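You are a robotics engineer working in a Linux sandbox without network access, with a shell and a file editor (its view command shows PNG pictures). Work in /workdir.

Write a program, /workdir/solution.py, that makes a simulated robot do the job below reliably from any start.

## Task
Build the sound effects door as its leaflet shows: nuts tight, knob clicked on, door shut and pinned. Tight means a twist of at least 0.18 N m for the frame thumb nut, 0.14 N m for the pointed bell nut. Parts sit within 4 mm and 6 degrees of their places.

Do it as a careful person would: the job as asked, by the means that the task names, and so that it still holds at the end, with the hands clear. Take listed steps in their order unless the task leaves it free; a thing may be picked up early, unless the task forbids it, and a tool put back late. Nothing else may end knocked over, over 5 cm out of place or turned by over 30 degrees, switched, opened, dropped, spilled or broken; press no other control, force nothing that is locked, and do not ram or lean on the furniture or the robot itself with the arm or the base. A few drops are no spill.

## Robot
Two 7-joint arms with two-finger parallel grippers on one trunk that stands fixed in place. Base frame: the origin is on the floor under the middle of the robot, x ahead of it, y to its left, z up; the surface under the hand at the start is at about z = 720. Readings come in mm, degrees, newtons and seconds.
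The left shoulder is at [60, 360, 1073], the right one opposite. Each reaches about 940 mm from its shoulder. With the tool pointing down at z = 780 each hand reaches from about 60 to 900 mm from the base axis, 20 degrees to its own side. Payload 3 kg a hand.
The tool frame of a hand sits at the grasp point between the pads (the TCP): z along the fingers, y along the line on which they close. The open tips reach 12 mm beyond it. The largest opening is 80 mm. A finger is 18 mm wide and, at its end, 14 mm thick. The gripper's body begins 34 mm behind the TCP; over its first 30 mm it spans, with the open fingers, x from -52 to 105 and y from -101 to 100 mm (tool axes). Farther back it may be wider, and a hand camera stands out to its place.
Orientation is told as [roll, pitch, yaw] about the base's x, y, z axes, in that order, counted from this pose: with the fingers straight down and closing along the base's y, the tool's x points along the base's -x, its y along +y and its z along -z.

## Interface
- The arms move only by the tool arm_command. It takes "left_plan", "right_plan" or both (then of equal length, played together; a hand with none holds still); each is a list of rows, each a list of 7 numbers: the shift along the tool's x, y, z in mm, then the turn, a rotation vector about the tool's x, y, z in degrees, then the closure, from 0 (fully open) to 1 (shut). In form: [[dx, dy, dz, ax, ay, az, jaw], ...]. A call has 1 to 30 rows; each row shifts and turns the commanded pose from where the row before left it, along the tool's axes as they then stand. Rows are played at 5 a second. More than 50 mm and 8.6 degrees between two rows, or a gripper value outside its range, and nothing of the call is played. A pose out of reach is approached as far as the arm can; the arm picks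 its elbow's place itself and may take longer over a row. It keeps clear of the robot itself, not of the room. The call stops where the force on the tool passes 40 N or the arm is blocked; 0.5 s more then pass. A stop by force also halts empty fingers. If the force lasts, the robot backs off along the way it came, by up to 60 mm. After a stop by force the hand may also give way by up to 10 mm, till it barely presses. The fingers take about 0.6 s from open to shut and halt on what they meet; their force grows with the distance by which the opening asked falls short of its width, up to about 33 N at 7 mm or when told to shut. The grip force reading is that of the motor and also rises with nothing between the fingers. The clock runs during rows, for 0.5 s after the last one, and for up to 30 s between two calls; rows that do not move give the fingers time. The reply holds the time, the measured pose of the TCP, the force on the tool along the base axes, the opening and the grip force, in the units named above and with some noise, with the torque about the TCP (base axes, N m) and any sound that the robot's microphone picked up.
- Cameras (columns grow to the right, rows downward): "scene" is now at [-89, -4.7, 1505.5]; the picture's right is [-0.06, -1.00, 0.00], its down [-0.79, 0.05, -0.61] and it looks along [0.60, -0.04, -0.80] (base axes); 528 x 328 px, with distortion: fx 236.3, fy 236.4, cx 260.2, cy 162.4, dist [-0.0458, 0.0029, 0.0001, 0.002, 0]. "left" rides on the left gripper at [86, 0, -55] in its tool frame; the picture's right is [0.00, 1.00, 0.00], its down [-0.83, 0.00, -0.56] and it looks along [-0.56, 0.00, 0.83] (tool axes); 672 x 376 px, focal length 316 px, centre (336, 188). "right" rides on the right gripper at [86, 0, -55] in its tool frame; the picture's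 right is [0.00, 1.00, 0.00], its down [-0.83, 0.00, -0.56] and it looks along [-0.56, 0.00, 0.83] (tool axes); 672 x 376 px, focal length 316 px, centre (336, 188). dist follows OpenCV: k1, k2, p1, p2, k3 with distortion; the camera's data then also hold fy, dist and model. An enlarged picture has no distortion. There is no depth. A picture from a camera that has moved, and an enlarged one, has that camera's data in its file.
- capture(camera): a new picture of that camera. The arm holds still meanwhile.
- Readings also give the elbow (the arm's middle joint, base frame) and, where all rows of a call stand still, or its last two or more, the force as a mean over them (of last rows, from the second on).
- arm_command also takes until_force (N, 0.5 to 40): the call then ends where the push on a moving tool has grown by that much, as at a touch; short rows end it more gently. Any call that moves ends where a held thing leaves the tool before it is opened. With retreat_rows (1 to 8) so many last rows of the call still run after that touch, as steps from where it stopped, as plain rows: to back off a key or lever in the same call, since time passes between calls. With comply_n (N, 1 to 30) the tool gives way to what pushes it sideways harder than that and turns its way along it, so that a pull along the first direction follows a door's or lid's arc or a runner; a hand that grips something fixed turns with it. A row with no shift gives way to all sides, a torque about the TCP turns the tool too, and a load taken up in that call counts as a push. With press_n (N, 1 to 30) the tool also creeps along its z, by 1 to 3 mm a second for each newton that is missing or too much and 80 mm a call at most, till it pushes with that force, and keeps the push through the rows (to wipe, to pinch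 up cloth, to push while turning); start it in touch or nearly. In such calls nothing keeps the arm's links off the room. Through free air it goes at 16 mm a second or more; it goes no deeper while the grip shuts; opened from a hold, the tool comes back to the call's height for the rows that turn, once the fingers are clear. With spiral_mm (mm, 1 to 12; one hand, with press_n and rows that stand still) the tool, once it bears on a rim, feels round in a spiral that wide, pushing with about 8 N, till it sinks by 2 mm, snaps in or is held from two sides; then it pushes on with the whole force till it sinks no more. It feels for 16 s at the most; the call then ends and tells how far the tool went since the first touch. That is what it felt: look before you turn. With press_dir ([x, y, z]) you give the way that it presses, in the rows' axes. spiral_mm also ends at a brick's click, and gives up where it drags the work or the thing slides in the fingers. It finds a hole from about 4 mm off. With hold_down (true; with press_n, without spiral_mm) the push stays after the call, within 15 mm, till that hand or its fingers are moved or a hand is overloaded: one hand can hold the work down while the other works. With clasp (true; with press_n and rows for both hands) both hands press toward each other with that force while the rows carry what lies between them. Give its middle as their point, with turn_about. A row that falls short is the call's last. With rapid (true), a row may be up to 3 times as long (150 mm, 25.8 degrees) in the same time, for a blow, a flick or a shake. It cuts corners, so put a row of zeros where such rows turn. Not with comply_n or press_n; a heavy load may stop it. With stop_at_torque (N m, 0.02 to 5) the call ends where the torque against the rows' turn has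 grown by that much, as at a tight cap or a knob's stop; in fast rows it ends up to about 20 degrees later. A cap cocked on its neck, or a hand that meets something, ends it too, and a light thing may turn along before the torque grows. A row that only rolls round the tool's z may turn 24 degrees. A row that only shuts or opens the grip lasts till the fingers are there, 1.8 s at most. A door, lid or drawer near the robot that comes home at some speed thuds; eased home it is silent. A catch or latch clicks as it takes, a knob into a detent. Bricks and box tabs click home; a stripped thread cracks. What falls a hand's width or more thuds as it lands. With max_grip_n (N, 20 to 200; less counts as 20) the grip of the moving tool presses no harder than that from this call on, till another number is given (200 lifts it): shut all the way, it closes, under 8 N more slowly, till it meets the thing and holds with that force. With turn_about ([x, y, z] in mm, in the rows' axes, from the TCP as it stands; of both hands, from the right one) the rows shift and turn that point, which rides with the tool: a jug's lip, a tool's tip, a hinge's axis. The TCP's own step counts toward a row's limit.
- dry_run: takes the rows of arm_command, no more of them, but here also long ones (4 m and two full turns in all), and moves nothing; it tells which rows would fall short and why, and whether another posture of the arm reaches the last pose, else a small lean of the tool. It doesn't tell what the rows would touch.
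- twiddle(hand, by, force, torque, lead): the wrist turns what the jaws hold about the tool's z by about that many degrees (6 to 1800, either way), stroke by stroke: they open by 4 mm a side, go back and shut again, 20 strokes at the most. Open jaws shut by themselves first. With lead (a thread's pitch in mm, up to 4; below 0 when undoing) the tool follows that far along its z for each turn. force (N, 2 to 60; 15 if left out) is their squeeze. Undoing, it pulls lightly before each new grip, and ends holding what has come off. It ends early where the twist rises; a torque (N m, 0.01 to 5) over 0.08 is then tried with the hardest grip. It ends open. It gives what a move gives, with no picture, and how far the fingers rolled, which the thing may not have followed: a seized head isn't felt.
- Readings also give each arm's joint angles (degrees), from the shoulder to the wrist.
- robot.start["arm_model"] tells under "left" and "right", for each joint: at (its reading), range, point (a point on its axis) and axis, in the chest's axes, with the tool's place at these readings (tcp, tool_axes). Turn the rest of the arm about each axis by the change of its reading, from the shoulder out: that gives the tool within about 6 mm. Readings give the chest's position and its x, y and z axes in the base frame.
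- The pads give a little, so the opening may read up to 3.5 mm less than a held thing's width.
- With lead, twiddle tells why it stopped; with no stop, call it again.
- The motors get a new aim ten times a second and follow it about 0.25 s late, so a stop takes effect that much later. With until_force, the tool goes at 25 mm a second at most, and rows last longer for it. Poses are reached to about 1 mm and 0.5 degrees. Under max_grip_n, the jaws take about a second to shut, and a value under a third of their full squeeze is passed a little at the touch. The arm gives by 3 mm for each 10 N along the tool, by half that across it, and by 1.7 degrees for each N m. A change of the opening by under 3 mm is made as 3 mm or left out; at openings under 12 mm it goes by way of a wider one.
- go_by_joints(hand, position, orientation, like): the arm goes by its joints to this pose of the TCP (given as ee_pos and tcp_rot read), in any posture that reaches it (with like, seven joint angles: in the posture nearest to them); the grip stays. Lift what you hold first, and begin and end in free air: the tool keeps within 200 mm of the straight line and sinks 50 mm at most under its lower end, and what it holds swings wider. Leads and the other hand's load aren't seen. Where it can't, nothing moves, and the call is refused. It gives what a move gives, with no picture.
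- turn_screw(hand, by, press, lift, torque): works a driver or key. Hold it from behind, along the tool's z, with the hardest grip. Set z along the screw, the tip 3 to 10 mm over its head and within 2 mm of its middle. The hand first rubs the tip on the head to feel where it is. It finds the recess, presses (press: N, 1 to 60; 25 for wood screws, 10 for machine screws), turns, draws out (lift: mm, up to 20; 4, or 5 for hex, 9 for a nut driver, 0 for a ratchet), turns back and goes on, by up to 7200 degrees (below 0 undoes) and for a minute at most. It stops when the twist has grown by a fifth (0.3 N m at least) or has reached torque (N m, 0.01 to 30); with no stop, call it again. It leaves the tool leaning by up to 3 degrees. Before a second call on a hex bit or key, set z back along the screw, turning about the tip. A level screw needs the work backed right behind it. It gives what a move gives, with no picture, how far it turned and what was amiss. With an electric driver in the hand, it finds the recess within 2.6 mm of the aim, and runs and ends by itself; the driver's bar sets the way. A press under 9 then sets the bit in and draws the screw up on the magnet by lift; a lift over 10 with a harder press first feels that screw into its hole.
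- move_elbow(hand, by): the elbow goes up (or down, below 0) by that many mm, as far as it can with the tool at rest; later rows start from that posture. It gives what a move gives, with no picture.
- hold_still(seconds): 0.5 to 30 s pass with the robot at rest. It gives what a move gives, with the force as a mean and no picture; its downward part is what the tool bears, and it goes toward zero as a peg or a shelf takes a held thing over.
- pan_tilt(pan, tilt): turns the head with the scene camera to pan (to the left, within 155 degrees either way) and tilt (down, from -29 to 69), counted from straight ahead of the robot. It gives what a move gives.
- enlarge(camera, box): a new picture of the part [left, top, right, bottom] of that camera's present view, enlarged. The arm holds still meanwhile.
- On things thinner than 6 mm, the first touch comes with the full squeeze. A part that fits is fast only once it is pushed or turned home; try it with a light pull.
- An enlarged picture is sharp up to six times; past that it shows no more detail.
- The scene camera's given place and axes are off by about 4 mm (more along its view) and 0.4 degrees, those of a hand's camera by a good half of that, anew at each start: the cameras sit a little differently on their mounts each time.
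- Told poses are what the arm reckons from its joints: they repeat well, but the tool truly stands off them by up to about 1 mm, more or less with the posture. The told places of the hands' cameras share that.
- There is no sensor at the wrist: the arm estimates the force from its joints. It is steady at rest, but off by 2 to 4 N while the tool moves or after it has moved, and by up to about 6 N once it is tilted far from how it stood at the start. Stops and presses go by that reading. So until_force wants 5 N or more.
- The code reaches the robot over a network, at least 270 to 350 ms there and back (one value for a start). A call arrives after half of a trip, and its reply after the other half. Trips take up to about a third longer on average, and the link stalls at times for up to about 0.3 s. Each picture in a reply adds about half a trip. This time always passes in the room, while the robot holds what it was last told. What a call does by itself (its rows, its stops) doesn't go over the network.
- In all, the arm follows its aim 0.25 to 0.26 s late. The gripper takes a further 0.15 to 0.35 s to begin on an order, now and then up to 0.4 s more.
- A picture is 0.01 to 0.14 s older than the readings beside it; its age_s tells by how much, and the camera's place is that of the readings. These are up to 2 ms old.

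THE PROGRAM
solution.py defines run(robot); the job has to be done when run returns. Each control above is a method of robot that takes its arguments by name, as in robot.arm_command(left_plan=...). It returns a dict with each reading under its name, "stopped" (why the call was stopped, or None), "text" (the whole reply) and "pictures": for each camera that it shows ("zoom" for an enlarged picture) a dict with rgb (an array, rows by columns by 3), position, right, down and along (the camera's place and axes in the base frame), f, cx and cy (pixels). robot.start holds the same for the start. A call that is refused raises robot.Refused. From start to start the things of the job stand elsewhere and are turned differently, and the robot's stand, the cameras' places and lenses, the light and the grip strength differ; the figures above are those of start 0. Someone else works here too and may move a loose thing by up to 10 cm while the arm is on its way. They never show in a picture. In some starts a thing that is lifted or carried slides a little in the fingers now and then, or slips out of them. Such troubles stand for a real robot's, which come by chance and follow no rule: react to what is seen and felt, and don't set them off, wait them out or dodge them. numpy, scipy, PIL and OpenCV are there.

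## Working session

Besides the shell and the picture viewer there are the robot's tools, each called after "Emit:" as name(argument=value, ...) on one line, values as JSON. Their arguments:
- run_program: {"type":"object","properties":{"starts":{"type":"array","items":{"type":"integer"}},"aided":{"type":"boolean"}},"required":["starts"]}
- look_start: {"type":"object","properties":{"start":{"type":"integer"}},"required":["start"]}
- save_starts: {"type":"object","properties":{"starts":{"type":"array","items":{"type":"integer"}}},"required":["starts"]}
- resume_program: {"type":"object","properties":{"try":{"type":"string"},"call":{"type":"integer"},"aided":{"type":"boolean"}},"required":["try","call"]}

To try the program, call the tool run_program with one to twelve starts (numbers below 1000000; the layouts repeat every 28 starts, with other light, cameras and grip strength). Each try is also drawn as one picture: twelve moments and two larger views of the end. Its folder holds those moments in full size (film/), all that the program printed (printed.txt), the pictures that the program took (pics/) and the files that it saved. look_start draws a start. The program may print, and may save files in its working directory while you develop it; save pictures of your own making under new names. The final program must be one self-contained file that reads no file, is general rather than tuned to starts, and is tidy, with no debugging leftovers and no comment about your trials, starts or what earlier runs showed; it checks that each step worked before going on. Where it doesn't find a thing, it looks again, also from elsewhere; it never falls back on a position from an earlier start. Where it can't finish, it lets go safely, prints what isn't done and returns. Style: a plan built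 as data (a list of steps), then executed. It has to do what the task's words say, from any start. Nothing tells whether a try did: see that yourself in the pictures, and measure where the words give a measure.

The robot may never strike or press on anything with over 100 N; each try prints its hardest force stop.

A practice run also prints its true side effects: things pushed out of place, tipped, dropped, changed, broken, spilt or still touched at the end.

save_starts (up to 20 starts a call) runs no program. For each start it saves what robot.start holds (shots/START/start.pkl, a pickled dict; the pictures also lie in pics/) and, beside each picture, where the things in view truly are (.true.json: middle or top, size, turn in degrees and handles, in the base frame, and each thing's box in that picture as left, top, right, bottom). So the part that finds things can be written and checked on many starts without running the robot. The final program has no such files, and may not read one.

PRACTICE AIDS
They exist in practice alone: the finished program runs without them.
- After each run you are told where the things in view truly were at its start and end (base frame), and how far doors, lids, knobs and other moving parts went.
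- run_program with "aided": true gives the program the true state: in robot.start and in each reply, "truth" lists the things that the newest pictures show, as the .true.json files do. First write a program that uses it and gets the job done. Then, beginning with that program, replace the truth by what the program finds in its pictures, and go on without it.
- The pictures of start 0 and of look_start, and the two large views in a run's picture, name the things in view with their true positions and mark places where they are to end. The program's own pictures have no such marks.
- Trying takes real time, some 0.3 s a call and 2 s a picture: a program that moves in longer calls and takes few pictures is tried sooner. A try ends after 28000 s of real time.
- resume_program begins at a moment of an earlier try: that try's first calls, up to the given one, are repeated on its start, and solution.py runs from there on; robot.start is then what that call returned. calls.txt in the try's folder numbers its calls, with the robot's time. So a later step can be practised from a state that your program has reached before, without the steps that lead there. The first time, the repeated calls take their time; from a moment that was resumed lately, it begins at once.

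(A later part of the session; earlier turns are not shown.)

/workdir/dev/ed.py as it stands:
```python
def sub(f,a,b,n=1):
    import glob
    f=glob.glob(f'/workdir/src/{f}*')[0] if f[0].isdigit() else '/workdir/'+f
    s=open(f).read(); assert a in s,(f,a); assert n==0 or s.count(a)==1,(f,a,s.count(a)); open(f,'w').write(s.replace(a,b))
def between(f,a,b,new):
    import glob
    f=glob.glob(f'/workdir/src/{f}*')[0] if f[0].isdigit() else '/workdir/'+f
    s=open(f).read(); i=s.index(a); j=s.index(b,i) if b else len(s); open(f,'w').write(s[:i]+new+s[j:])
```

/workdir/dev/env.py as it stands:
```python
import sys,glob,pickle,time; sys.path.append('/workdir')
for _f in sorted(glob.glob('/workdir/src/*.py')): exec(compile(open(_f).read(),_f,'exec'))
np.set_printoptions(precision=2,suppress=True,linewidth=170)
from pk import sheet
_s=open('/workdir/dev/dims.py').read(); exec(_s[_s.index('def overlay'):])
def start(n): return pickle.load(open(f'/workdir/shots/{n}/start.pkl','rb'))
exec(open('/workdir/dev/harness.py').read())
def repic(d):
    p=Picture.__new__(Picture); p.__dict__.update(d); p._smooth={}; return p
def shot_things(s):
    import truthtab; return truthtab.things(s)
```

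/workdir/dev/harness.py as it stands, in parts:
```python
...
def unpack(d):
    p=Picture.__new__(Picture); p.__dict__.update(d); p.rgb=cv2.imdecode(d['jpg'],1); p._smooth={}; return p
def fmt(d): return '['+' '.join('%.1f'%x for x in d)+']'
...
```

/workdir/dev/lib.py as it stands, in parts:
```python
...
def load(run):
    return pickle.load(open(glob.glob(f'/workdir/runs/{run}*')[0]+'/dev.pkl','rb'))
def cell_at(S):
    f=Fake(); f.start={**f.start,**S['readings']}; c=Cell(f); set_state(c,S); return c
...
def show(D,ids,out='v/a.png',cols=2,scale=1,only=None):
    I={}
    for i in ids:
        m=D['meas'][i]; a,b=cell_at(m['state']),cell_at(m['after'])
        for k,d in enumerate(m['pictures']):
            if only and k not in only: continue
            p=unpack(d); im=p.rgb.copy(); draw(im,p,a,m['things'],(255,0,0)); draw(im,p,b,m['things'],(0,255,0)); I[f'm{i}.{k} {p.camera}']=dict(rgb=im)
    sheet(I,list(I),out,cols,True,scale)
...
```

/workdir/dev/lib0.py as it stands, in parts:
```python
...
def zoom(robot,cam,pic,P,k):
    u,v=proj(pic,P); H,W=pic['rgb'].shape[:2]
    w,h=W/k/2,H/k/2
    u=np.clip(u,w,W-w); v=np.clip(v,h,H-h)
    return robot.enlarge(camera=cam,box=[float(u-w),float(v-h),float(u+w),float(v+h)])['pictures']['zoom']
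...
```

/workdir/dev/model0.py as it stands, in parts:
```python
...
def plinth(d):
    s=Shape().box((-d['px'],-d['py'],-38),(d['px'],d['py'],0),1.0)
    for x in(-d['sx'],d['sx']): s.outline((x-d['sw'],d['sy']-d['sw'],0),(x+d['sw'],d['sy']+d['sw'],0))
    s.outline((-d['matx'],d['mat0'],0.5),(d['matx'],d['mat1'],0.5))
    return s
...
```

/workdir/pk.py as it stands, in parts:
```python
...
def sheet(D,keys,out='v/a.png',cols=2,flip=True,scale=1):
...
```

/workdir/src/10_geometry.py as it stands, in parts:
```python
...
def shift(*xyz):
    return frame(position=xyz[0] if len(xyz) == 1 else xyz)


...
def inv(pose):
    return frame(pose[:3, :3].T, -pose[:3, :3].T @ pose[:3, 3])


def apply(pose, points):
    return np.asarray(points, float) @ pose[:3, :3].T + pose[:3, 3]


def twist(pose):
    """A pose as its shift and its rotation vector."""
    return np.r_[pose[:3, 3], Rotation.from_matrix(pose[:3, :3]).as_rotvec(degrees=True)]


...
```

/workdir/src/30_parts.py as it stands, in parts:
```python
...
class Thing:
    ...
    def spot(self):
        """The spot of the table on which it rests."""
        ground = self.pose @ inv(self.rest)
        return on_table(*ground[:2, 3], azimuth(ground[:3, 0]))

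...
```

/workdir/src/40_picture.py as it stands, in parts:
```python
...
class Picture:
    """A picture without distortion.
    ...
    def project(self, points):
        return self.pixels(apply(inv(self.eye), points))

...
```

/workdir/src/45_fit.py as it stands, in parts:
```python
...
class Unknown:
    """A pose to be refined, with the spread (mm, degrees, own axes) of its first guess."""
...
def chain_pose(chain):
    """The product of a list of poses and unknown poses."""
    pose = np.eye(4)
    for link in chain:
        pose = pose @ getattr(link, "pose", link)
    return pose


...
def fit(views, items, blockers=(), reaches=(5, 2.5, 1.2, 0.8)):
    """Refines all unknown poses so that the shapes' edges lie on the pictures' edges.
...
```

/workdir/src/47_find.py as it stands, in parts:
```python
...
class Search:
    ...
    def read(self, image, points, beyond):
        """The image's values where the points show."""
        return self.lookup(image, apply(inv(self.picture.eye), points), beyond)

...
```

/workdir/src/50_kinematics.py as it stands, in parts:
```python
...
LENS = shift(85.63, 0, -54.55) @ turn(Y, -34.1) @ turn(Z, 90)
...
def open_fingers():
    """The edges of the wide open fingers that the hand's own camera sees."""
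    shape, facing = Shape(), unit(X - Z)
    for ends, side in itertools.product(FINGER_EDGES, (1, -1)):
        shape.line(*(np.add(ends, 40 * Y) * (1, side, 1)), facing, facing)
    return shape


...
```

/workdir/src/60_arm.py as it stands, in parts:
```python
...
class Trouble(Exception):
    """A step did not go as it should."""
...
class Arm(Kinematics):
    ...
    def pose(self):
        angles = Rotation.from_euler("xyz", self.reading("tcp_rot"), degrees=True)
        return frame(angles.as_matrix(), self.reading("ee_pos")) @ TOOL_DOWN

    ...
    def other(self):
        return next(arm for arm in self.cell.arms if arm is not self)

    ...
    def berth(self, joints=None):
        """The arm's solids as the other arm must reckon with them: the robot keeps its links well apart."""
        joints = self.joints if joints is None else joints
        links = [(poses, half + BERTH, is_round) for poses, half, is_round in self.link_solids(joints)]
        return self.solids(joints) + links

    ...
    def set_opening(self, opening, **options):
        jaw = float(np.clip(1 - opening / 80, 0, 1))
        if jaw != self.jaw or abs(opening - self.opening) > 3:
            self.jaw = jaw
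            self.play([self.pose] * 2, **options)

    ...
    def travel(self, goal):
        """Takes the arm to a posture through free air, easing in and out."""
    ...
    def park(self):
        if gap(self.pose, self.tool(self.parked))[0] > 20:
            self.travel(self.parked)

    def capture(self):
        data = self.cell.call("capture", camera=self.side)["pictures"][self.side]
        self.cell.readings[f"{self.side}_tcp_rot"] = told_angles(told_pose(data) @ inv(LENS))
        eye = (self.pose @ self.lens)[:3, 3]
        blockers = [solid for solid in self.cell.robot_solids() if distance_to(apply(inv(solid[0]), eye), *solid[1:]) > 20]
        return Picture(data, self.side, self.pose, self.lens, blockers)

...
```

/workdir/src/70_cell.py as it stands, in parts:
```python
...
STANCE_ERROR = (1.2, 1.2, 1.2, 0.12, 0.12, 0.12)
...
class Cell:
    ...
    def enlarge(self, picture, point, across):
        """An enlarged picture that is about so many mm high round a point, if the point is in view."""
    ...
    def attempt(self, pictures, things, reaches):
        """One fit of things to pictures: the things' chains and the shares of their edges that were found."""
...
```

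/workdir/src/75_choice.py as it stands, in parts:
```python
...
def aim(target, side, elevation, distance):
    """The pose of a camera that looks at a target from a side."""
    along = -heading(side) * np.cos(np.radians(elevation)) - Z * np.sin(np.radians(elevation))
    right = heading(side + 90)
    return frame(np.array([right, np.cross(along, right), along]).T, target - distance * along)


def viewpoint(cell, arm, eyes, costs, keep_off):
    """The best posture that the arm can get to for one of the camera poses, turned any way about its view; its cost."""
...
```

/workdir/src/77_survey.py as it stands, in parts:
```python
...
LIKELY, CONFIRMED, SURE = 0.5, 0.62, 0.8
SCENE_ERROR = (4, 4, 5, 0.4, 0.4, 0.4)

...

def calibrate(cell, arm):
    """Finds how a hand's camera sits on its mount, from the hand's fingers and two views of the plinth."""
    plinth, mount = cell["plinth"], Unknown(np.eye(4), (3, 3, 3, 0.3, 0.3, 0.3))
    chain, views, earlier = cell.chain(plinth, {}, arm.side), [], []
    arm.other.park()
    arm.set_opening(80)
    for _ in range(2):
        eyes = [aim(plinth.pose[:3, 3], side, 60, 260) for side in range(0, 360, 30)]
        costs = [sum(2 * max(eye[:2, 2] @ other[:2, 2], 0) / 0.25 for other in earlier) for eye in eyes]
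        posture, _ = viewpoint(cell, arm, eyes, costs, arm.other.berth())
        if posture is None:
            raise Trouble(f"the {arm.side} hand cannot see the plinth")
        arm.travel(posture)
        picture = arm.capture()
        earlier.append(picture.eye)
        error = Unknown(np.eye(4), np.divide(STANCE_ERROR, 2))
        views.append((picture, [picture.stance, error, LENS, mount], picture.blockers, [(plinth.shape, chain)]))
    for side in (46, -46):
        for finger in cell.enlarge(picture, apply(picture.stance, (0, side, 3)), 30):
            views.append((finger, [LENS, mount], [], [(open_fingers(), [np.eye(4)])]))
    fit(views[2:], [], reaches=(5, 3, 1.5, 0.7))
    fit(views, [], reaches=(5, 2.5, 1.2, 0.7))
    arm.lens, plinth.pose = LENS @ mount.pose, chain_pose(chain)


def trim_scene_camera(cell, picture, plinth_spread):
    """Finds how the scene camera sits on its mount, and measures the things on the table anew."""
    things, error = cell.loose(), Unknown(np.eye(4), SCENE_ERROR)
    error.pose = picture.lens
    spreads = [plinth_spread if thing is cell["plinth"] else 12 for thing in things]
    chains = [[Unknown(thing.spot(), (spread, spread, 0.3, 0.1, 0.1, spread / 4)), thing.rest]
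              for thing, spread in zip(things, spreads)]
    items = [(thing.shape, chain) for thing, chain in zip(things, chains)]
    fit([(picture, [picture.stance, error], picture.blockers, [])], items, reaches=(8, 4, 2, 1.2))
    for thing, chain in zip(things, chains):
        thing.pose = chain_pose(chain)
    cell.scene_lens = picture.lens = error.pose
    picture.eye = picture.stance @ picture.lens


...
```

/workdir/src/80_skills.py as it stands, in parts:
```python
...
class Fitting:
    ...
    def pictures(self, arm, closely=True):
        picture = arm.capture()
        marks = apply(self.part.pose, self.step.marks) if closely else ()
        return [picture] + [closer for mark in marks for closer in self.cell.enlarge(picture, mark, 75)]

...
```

View /workdir/v/a.png

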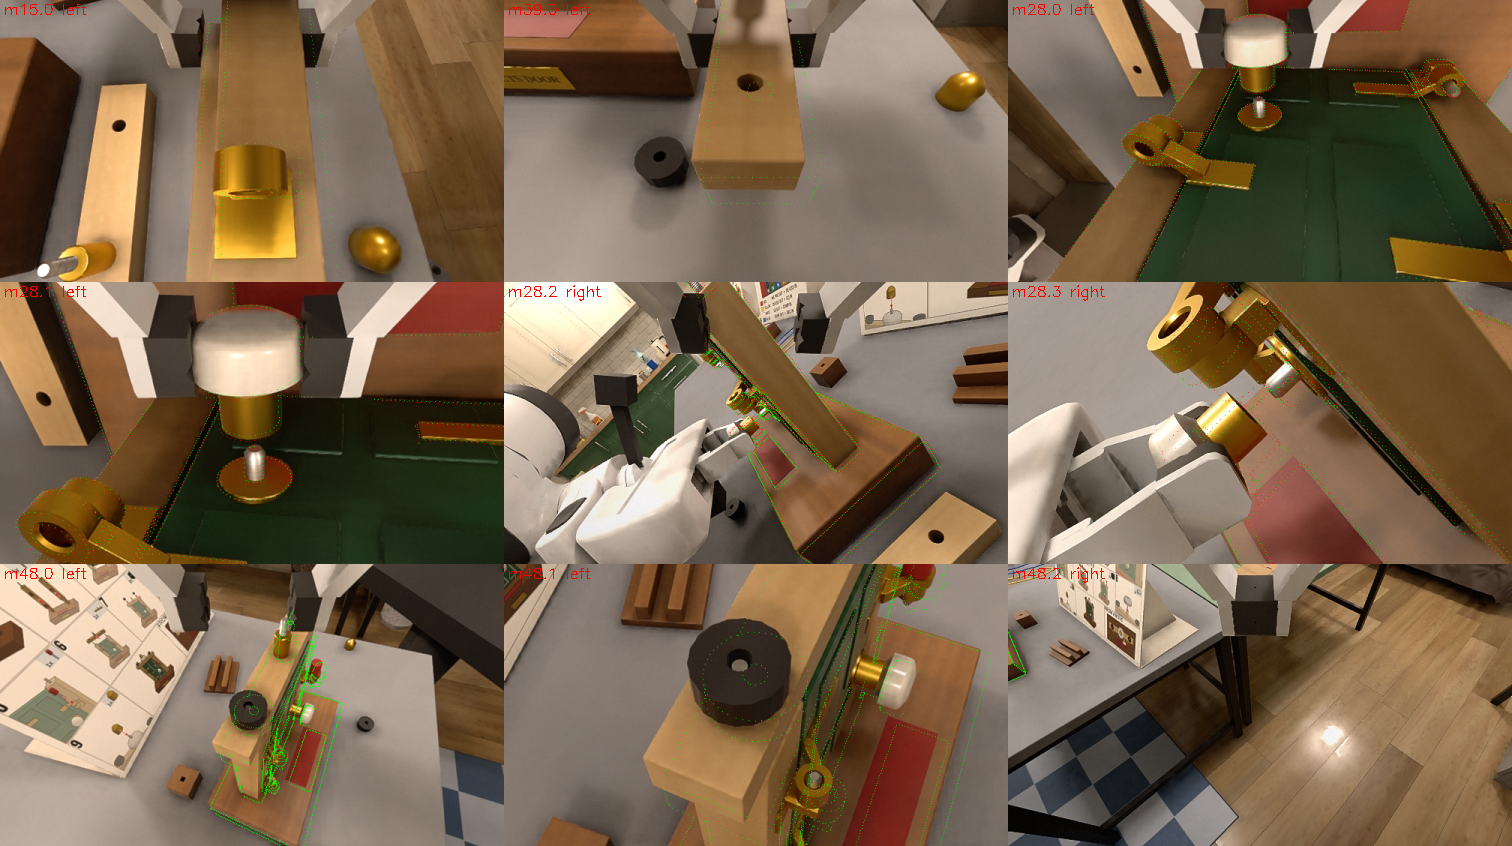

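```bash
cd /workdir; grep lenses runs/02[56]_start2/log.txt; ls runs/026_start2/pics | grep -v json | head -32 | tr '\n' ' '; python3 - <<'E'
exec(open('/workdir/dev/lib.py').read())
import json
D=load('026_start2'); c=cell_at(D['states']['end']); I={}
fs=sorted(glob.glob('runs/026_start2/pics/*zoom.png'))[9:13]
for f,a in zip(fs,[c.arms[0]]*2+[c.arms[1]]*2):
    d=json.load(open(f[:-3]+'json')); d['rgb']=cv2.imread(f)[...,::-1].copy(); d['f']=d.get('f') or d['fx']
    for lens,col in((LENS,(255,0,0)),(a.lens,(0,255,0))):
        p=Picture(d,'x',np.eye(4),lens,[])
        for u,v in p.project(open_fingers().edges[:,:3]): cv2.circle(d['rgb'],(int(u),int(v)),1,col,-1)
    I[f[-12:]]=dict(rgb=d['rgb'])
sheet(I,list(I),'v/a.png',2,True,.8)
E
```

```text
runs/025_start2/log.txt:lenses [1.1 -0.7 1.6 0.3 -0.0 0.1] [-2.0 -0.5 0.1 -0.0 0.1 -0.0] [-3.9 -4.3 -4.5 -0.1 -0.0 0.1] clutter 2203
runs/026_start2/log.txt:lenses [1.2 -0.8 1.7 0.3 -0.0 0.2] [-2.0 -0.6 0.1 -0.1 0.1 -0.0] [0.5 -0.2 -7.1 0.1 -0.3 0.2] clutter 2216
000_left.png 000_right.png 000_scene.png 005_zoom.png 006_zoom.png 007_zoom.png 008_zoom.png 009_zoom.png 010_zoom.png 011_zoom.png 012_zoom.png 014_zoom.png 017_left.png 019_left.png 022_left.png 023_zoom.png 024_zoom.png 030_right.png 034_right.png 035_zoom.png 036_zoom.png 042_left.png 044_left.png 047_left.png 050_left.png 053_left.png 058_zoom.png 059_zoom.png 060_zoom.png 061_zoom.png 062_zoom.png 063_zoom.png 
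```

View /workdir/v/a.png

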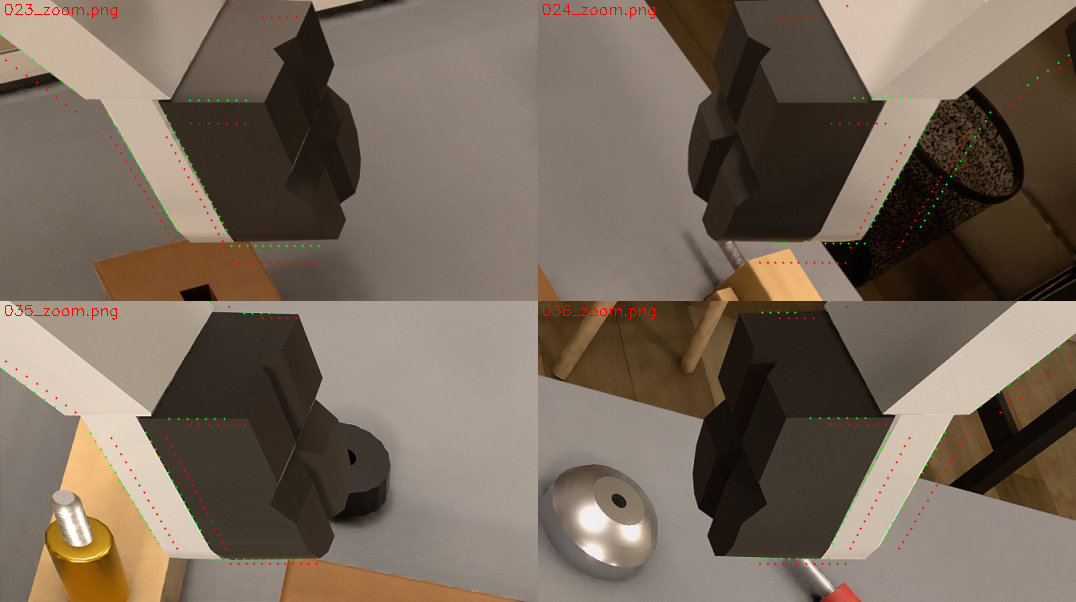

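```bash
cd /workdir; cat > /tmp/e.py <<'E'
exec(open('/workdir/dev/ed.py').read())
sub('77','''def calibrate(cell, arm):''','''def mount_from_fingers(pictures):
    """The share of the open fingers' edges that the best fit finds, and how the camera sits according to it."""
    cases = []
    for guess in itertools.product((-4, 0, 4), (-4, 0, 4), (-5, 0, 5)):
        mount = Unknown(np.eye(4), MOUNT_ERROR)
        mount.pose = shift(guess)
        views = [(picture, [LENS, mount], [], []) for picture in pictures]
        cases.append((fit(views, [(open_fingers(), [np.eye(4)])], reaches=(2.5, 1.2, 0.7))[0], mount))
    return max(cases, key=lambda case: case[0])


def calibrate(cell, arm):''')
sub('77','SCENE_ERROR = (4, 4, 5, 0.4, 0.4, 0.4)','SCENE_ERROR, MOUNT_ERROR = (4, 4, 5, 0.4, 0.4, 0.4), (3, 3, 3, 0.3, 0.3, 0.3)')
between('77','    plinth, mount = cell["plinth"], Unknown','def trim_scene','''    plinth, pictures = cell["plinth"], []
    arm.other.park()
    arm.set_opening(80)
    for _ in range(2):
        eyes = [aim(plinth.pose[:3, 3], side, 60, 260) for side in range(0, 360, 30)]
        costs = [sum(8 * max(eye[:2, 2] @ earlier.eye[:2, 2], 0) for earlier in pictures) for eye in eyes]
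        posture, _ = viewpoint(cell, arm, eyes, costs, arm.other.berth())
        if posture is None:
            raise Trouble(f"the {arm.side} hand cannot see the plinth")
        arm.travel(posture)
        pictures.append(arm.capture())
    fingers = [closer for side in (46, -46) for closer in cell.enlarge(pictures[-1], apply(arm.pose, (0, side, 3)), 30)]
    finger_share, mount = mount_from_fingers(fingers)
    views = [(picture, [picture.stance, Unknown(np.eye(4), np.divide(STANCE_ERROR, 2)), LENS, mount], picture.blockers, [])
             for picture in pictures]
    chain = cell.chain(plinth, {}, arm.side)
    fit(views, [(plinth.shape, chain)], reaches=(10, 5))
    mount.pose = mount_from_fingers(fingers)[1].pose
    views += [(picture, [LENS, mount], [], [(open_fingers(), [np.eye(4)])]) for picture in fingers]
    if min(finger_share, *fit(views, [(plinth.shape, chain)], reaches=(1.5, 1.2, 0.7))) < 0.6:
        raise Trouble(f"the {arm.side} camera's view does not agree with its place")
    arm.lens, plinth.pose = LENS @ mount.pose, chain_pose(chain)


''')
E
python3 /tmp/e.py; cat > /tmp/q.py <<'E'
exec(open('/workdir/dev/lib.py').read())
import json
for run in sorted(glob.glob('runs/02[56]*')):
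    if not glob.glob(run+'/dev.pkl'): continue
    fs=sorted(glob.glob(run+'/pics/*zoom.png'))[9:13]; out=[]
    for pair in (fs[:2],fs[2:]):
        P=[]
        for f in pair:
            d=json.load(open(f[:-3]+'json')); d['rgb']=cv2.imread(f)[...,::-1].copy(); d['f']=d.get('f') or d['fx']; P.append(Picture(d,'x',np.eye(4),LENS,[]))
        t=time.time(); s,m=mount_from_fingers(P); t=time.time()-t
        m1=Unknown(np.eye(4),MOUNT_ERROR); s1=fit([(p,[LENS,m1],[],[]) for p in P],[(open_fingers(),[np.eye(4)])],reaches=(5,3,1.5,.7))[0]
        out.append('%.2f %s single %.2f'%(s,fmt(twist(m.pose)[:3]),s1))
    print(run[5:],*out,'%.1fs'%t)
E
python3 /tmp/q.py
```

```text
025_start0 0.98 [0.4 0.7 0.1] single 0.98 1.00 [-1.1 2.9 -2.4] single 1.00 0.6s
025_start1 0.91 [0.4 0.4 -1.4] single 0.91 1.00 [-0.0 -2.2 -6.4] single 0.75 0.5s
025_start2 0.99 [-1.3 -2.4 -2.4] single 0.82 1.00 [-2.0 -0.4 0.1] single 1.00 0.5s
025_start3 1.00 [0.9 0.3 2.1] single 1.00 1.00 [-0.4 1.7 -0.4] single 1.00 0.8s
025_start4 1.00 [-0.0 0.7 -0.4] single 1.00 1.00 [-1.1 -2.2 -2.2] single 0.76 0.5s
025_start5 1.00 [0.3 -0.7 -3.0] single 1.00 1.00 [1.0 1.1 -5.9] single 1.00 0.8s
025_start6 0.97 [1.0 0.6 1.2] single 0.97 1.00 [-0.3 -0.0 -2.0] single 1.00 1.0s
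025_start7 1.00 [1.3 0.2 -5.8] single 1.00 1.00 [0.3 0.3 4.5] single 1.00 1.0s
026_start0 1.00 [0.3 0.6 0.1] single 1.00 1.00 [-1.1 2.9 -2.4] single 1.00 0.5s
026_start1 0.93 [0.5 0.4 -1.4] single 0.93 1.00 [-0.0 -2.2 -6.4] single 0.74 0.5s
026_start12 0.99 [-0.5 2.0 -6.5] single 0.99 0.97 [-0.9 -0.5 0.9] single 0.97 0.5s
026_start2 0.99 [-1.3 -2.4 -2.4] single 0.82 1.00 [-2.0 -0.4 0.1] single 1.00 0.4s
026_start4 1.00 [-0.0 0.7 -0.5] single 1.00 1.00 [-1.2 -2.2 -2.2] single 0.79 0.5s
026_start5 1.00 [0.3 -0.7 -3.0] single 1.00 1.00 [1.0 1.1 -5.9] single 1.00 0.5s
026_start6 0.98 [1.0 0.6 1.2] single 0.98 1.00 [-0.3 -0.0 -2.0] single 1.00 0.9s
026_start7 1.00 [1.3 0.2 -5.8] single 1.00 1.00 [0.3 0.3 4.5] single 1.00 0.7s
026_start8 1.00 [1.6 2.1 -2.4] single 1.00 1.00 [1.2 1.8 1.3] single 1.00 0.8s
```

```bash
cd /workdir; cat > /tmp/e.py <<'E'
exec(open('/workdir/dev/ed.py').read())
between('77','    views = [(picture, [picture.stance, Unknown(np.eye(4), np.divide','def trim_scene','''    item = plinth.shape, cell.chain(plinth, {}, arm.side)
    stances = [[picture.stance, Unknown(np.eye(4), np.divide(STANCE_ERROR, 2)), LENS] for picture in pictures]
    plinth_share, = fit([(picture, stance + [mount.pose], picture.blockers, []) for picture, stance in zip(pictures, stances)],
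                        [item], reaches=(8, 4, 2))
    if min(finger_share, plinth_share) < 0.6:
        raise Trouble(f"the {arm.side} camera's view does not agree with its place")
    fit([(picture, stance + [mount], picture.blockers, [item]) for picture, stance in zip(pictures, stances)]
        + [(picture, [LENS, mount], [], [(open_fingers(), [np.eye(4)])]) for picture in fingers], [], reaches=(2, 1.2, 0.7))
    arm.lens, plinth.pose = LENS @ mount.pose, chain_pose(item[1])


''')
E
python3 /tmp/e.py; grep -v "stopped= stops so far: .$" runs/026_start6/log.txt | sed -n '24,42p' | cut -c1-150; python3 - <<'E'
exec(open('/workdir/dev/lib.py').read())
show(load('026_start6'),[0,8],cols=3,scale=.75)
E
```

```text
  [56] m0 l1 hinge post 0.44 UNSEEN
[56] Trouble with the step 'stand the hinge post in its socket': the hinge post is not where it was.
== recover 56 call 56 t=152 cpu=44
  [67] m1 s1 plinth 1.00 
  [77] f20 scene hinge post 0.97/0.56 [760.7 184.0 737.0] [768.0, 179.0, 741.0] yaw -135.0 tilt 90
  [80] f21 left hinge post 0.93/0.60 [761.6 184.1 737.4] [768.0, 179.0, 741.0] yaw -135.0 tilt 90
  fetch hinge post l90@-17>r45@153 1.6
  [83] m2 l1 hinge post 0.94 
  [88] m3 l1 hinge post* 0.93 
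  [91] m4 l1 hinge post* 0.99 [-0.1 0.0 -0.1 -0.1 1.7 0.2] 
  [94] m5 r1 hinge post* 0.62 [-0.2 -0.6 -1.5 0.6 0.1 -0.0] 
  [101] m6 r1 hinge post* 0.92 [-2.8 0.1 -3.4 0.0 -3.0 -0.1] 
  [105] m7 r2 hinge post* 0.65 
  [115] m8 r6 hinge post* 0.43 UNSEEN
[115] Trouble with the step 'stand the hinge post in its socket': the hinge post is not where it should be.
== recover 115 call 115 t=253 cpu=56
  [129] m9 s1 plinth 1.00 [0.4 0.0 -1.0 0.0 0.0 0.1] 
  fetch hinge post r45@153 0.2
  [134] m10 r2 hinge post* 0.94 [0.8 -0.0 0.6 0.2 4.7 0.0] 
```

View /workdir/v/a.png

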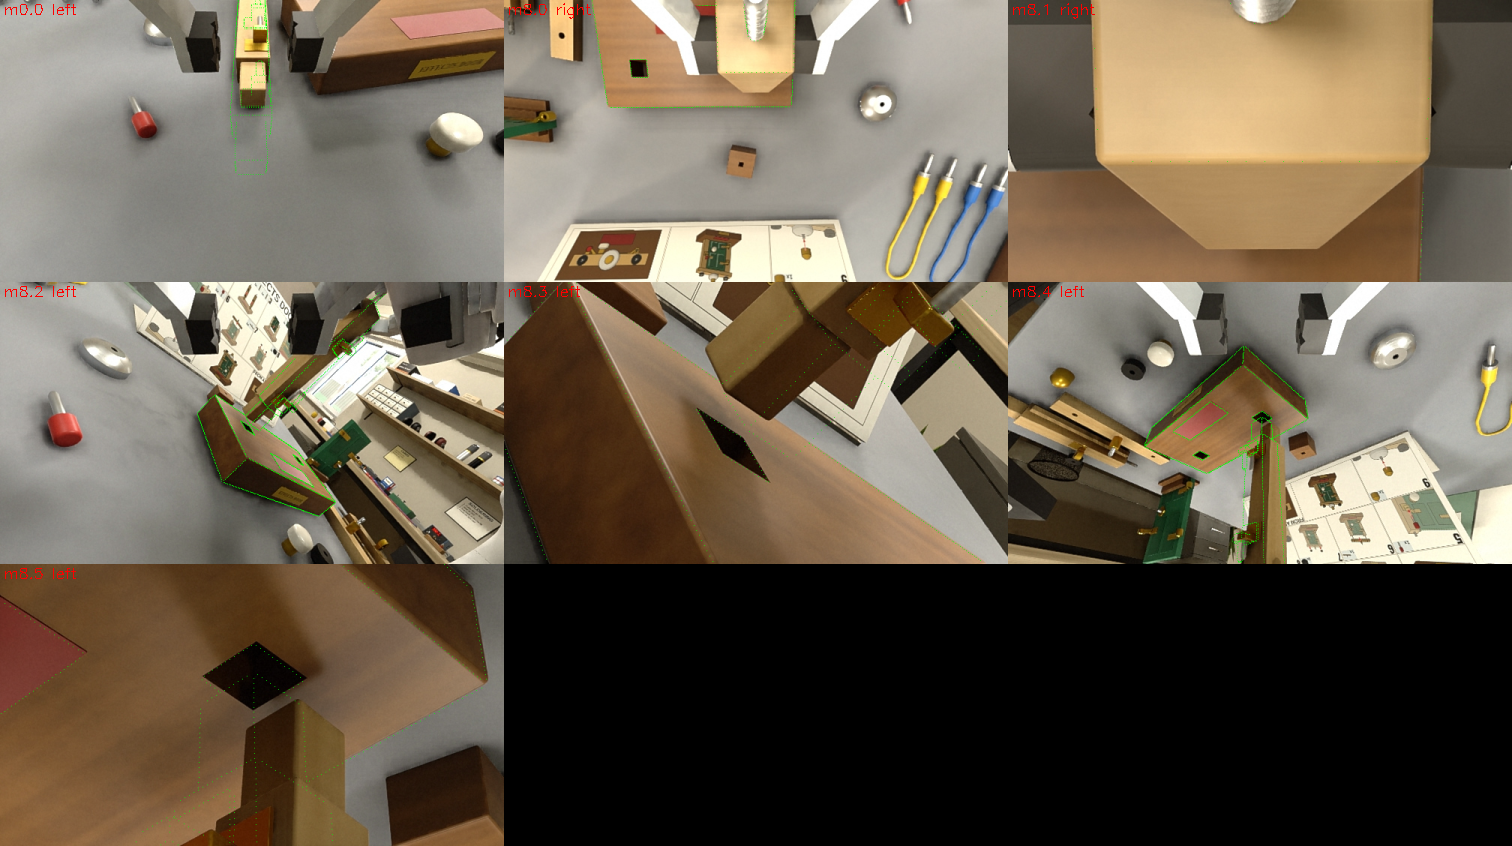

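```bash
cd /workdir; for r in runs/025_start3 runs/026_start{0,4,5,6,7}; do echo $r; grep -o "m[0-9]* [lr][0-9] [a-z ]*\* [0-9.]*\( \[[-0-9. ]*\]\)\?" $r/log.txt | awk '{s=$0; gsub(/[\[\]]/,""); big=0; for(i=NF-5;i<=NF;i++) if(NF>8 && ($i>2||$i<-2)) big=1; match(s,/\* [0-9.]+/); sh=substr(s,RSTART+2,4); if(big||sh<0.72) print "   ",s}'; done; grep -h "height" runs/026_start{0,4,5,6,7}/log.txt | awk '{printf "%s ",$2} NR%10==0{print ""}'; grep -h "seat error" runs/026_start{0,5,7}/log.txt | cut -c14-50 | paste - - -
```

```text
runs/025_start3
    m1 l2 pin* 0.74 [-1.1 -0.0 -1.6 0.0 7.6 0.0]
    m2 l2 pin* 0.83 [-1.1 0.2 -1.6 0.1 11.8 0.8]
runs/026_start0
runs/026_start4
    m2 l2 pin* 0.97 [1.3 0.2 -1.2 0.2 2.1 -0.7]
    m19 r1 door* 0.53 [4.2 0.5 -6.9 0.5 -2.0 1.3]
    m20 r2 door* 0.72 [-5.0 1.7 7.2 -0.1 2.3 -0.7]
    m24 l2 knob* 0.87 [0.6 0.1 1.0 -0.2 2.2 0.0]
    m25 l2 knob* 0.92 [1.2 -0.0 -1.2 0.3 -2.2 -0.1]
    m29 l2 pin* 0.99 [0.3 0.1 -0.4 -0.1 -2.1 0.0]
    m56 l4 bell nut* 0.86 [-0.1 0.0 -0.1 0.1 2.1 -0.0]
runs/026_start5
    m1 l2 pin* 0.70 [0.0 -0.2 -0.3 0.1 -2.2 0.0]
    m48 l2 second nut* 0.71
runs/026_start6
    m5 r1 hinge post* 0.62 [-0.2 -0.6 -1.5 0.6 0.1 -0.0]
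    m6 r1 hinge post* 0.92 [-2.8 0.1 -3.4 0.0 -3.0 -0.1]
    m7 r2 hinge post* 0.65
    m8 r6 hinge post* 0.43
    m10 r2 hinge post* 0.94 [0.8 -0.0 0.6 0.2 4.7 0.0]
    m33 r2 pin* 0.89 [-1.4 -0.2 0.4 -0.6 2.6 -0.1]
    m34 r6 pin* 0.95 [0.8 -0.2 -0.3 -0.3 -3.1 -0.0]
runs/026_start7
    m13 r1 hinge post* 0.98 [0.5 -0.0 -0.1 -0.1 -2.1 -0.1]
    m14 r2 hinge post* 0.98 [0.2 -0.0 0.6 -0.1 2.3 0.3]
    m28 l2 knob* 0.94 [0.1 -0.1 0.6 0.0 -2.5 0.0]
    m29 l2 knob* 0.87 [-0.5 0.3 1.5 0.2 2.3 0.4]
    m34 r2 pin* 0.86 [1.2 0.0 -0.6 -0.0 -3.8 0.0]
    m39 l2 lintel* 0.92 [0.3 -0.0 0.2 0.4 3.0 0.1]
-0.3 0.0 -0.1 2.0 20.5 0.0 5.6 6.6 -0.2 5.5 
0.3 0.2 0.2 1.5 19.5 -0.1 6.0 5.9 -0.7 6.1 
-0.2 0.2 -0.0 2.1 19.4 0.3 6.0 6.1 0.2 9.6 
5.8 0.7 0.2 0.3 1.9 19.5 -0.1 6.4 6.3 -0.1 
6.0 0.2 0.3 -0.2 1.6 19.4 0.3 6.5 7.3 0.2 
6.4 [-0.0 -0.2 -0.2 -0.0 0.1 -0.3] [682.0	[0.1 0.2 0.4 0.0 0.0 0.4] [575.0, -70	[-1.1 2.7 -0.2 -0.0 0.3 2.4] [619.0, 
[-0.0 -0.1 0.2 0.2 0.1 130.1] [590.0,	[0.5 -0.0 0.1 1.0 0.0 -90.0] [563.0, 	[-0.4 0.1 0.4 -0.0 0.1 -0.3] [632.0, 
[0.1 0.1 0.7 0.2 0.0 180.0] [686.0, 8	[-0.1 -0.0 0.6 -0.3 0.1 180.0] [686.0	[0.6 -0.1 0.0 -0.2 -0.1 -30.0] [633.0
[0.1 0.1 0.4 -0.7 -0.5 120.0] [633.0,	[0.1 0.1 0.1 -0.0 -0.0 -0.5] [682.0, 	[0.1 -0.1 -0.2 -0.0 0.2 -0.3] [573.0,
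[-0.6 1.4 0.0 -0.0 0.1 1.4] [618.0, 1	[-0.1 -0.3 0.6 -0.5 0.6 99.9] [589.0,	[-0.3 -0.0 -0.0 0.6 -0.1 -90.0] [562.
[-0.1 0.3 0.2 -0.3 0.0 -179.9] [631.0	[-0.2 -0.8 -0.5 0.4 -0.2 -0.0] [687.0	[-0.2 -0.2 -1.4 0.6 -0.5 -0.0] [686.0
[0.1 -0.6 0.1 0.3 -0.0 180.0] [633.0,	[0.2 -0.9 1.1 -0.2 0.8 -150.0] [633.0	[-0.0 -0.1 0.0 0.0 0.0 -0.1] [661.0, 
[0.2 -0.2 -0.2 0.1 -0.0 -0.3] [572.0,	[-0.9 2.3 0.0 -0.3 0.3 2.5] [606.0, 1	[-0.2 0.2 1.1 0.1 -0.2 130.0] [580.0,
[-0.1 -0.1 0.0 1.0 -0.7 -90.0] [559.0	[0.1 0.6 -0.0 0.0 0.3 179.8] [622.0, 	[0.1 0.1 0.8 -0.3 -0.7 -180.0] [691.0
[-0.0 -0.0 0.2 0.0 -0.1 -180.0] [578.	[-0.3 0.4 0.1 -0.0 -0.1 -0.0] [623.0,	[0.0 -0.2 -0.2 0.2 0.6 -180.0] [623.0
```

```bash
cd /workdir; cat runs/025_start3/log.txt runs/026_start{0,5,6,7}/log.txt | grep -A1 "fetch" | grep -o "m[0-9]* [lr][0-9] [a-z ]* [0-9.]*" | awk '{n=$3; if(NF>4)n=n" "$4; d[n]=d[n]" "$NF} END{for(k in d) print k":"d[k]}'; cat > /tmp/q.py <<'E'
exec(open('/workdir/dev/lib.py').read())
D=load('026_start1'); m=D['meas'][11]; c=cell_at(m['state']); P=[unpack(d) for d in m['pictures']]
for p in P[1:]: p.stance=P[0].stance
t=c['pin']; print(twist(t.pose),twist(t.rest),twist(t.spot()),twist(t.spot()@t.rest))
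for r in ((1.5,1.2,.8,.8),(5,2.5,1.2,.8),(12,8,5,2.5,1.2,.8)):
    ch,s=c.attempt(P,[t],r); print(s,twist(inv(t.pose)@chain_pose(ch[t])))
E
python3 /tmp/q.py
```

```text
lintel: 0.99 0.99 0.98 1.00 1.00
bell: bell
latch post: 0.93 0.95 0.93 0.93 0.89
first nut: 0.91 0.95 0.98 0.91 0.93 0.93
bell nut: 0.96 0.95 0.89 0.98 0.90
hinge post: 0.98 0.95 0.88 0.44 0.94 0.96
hinge: hinge
second nut: 0.94 0.97 0.94 0.95 0.86 0.93
pin: 0.90 0.87 0.84 0.73 0.97 0.94 0.92 0.92
knob: 0.99 0.95 1.00 0.97 1.00 0.98
dome: 0.90 0.93 0.80 0.92 0.93
door: 0.87 0.90 0.87 0.79 0.83
[ 646.81 -135.5   726.63 -110.4   -29.58 -110.4 ] [   0.     21.      6.63    0.   -127.28  127.28] [ 668.32 -130.74  720.      0.      0.     75.  ] [ 648.03 -125.31  726.63  -61.52   80.18  -80.18]
[0.29] [ -0.02  -7.32   5.79 -31.31  31.32  85.99]
[0.28] [ -0.02  -5.76   5.36 -28.2   28.2   86.76]
[0.38] [ -0.05  -4.16   0.41 -10.65  10.65  89.54]
```

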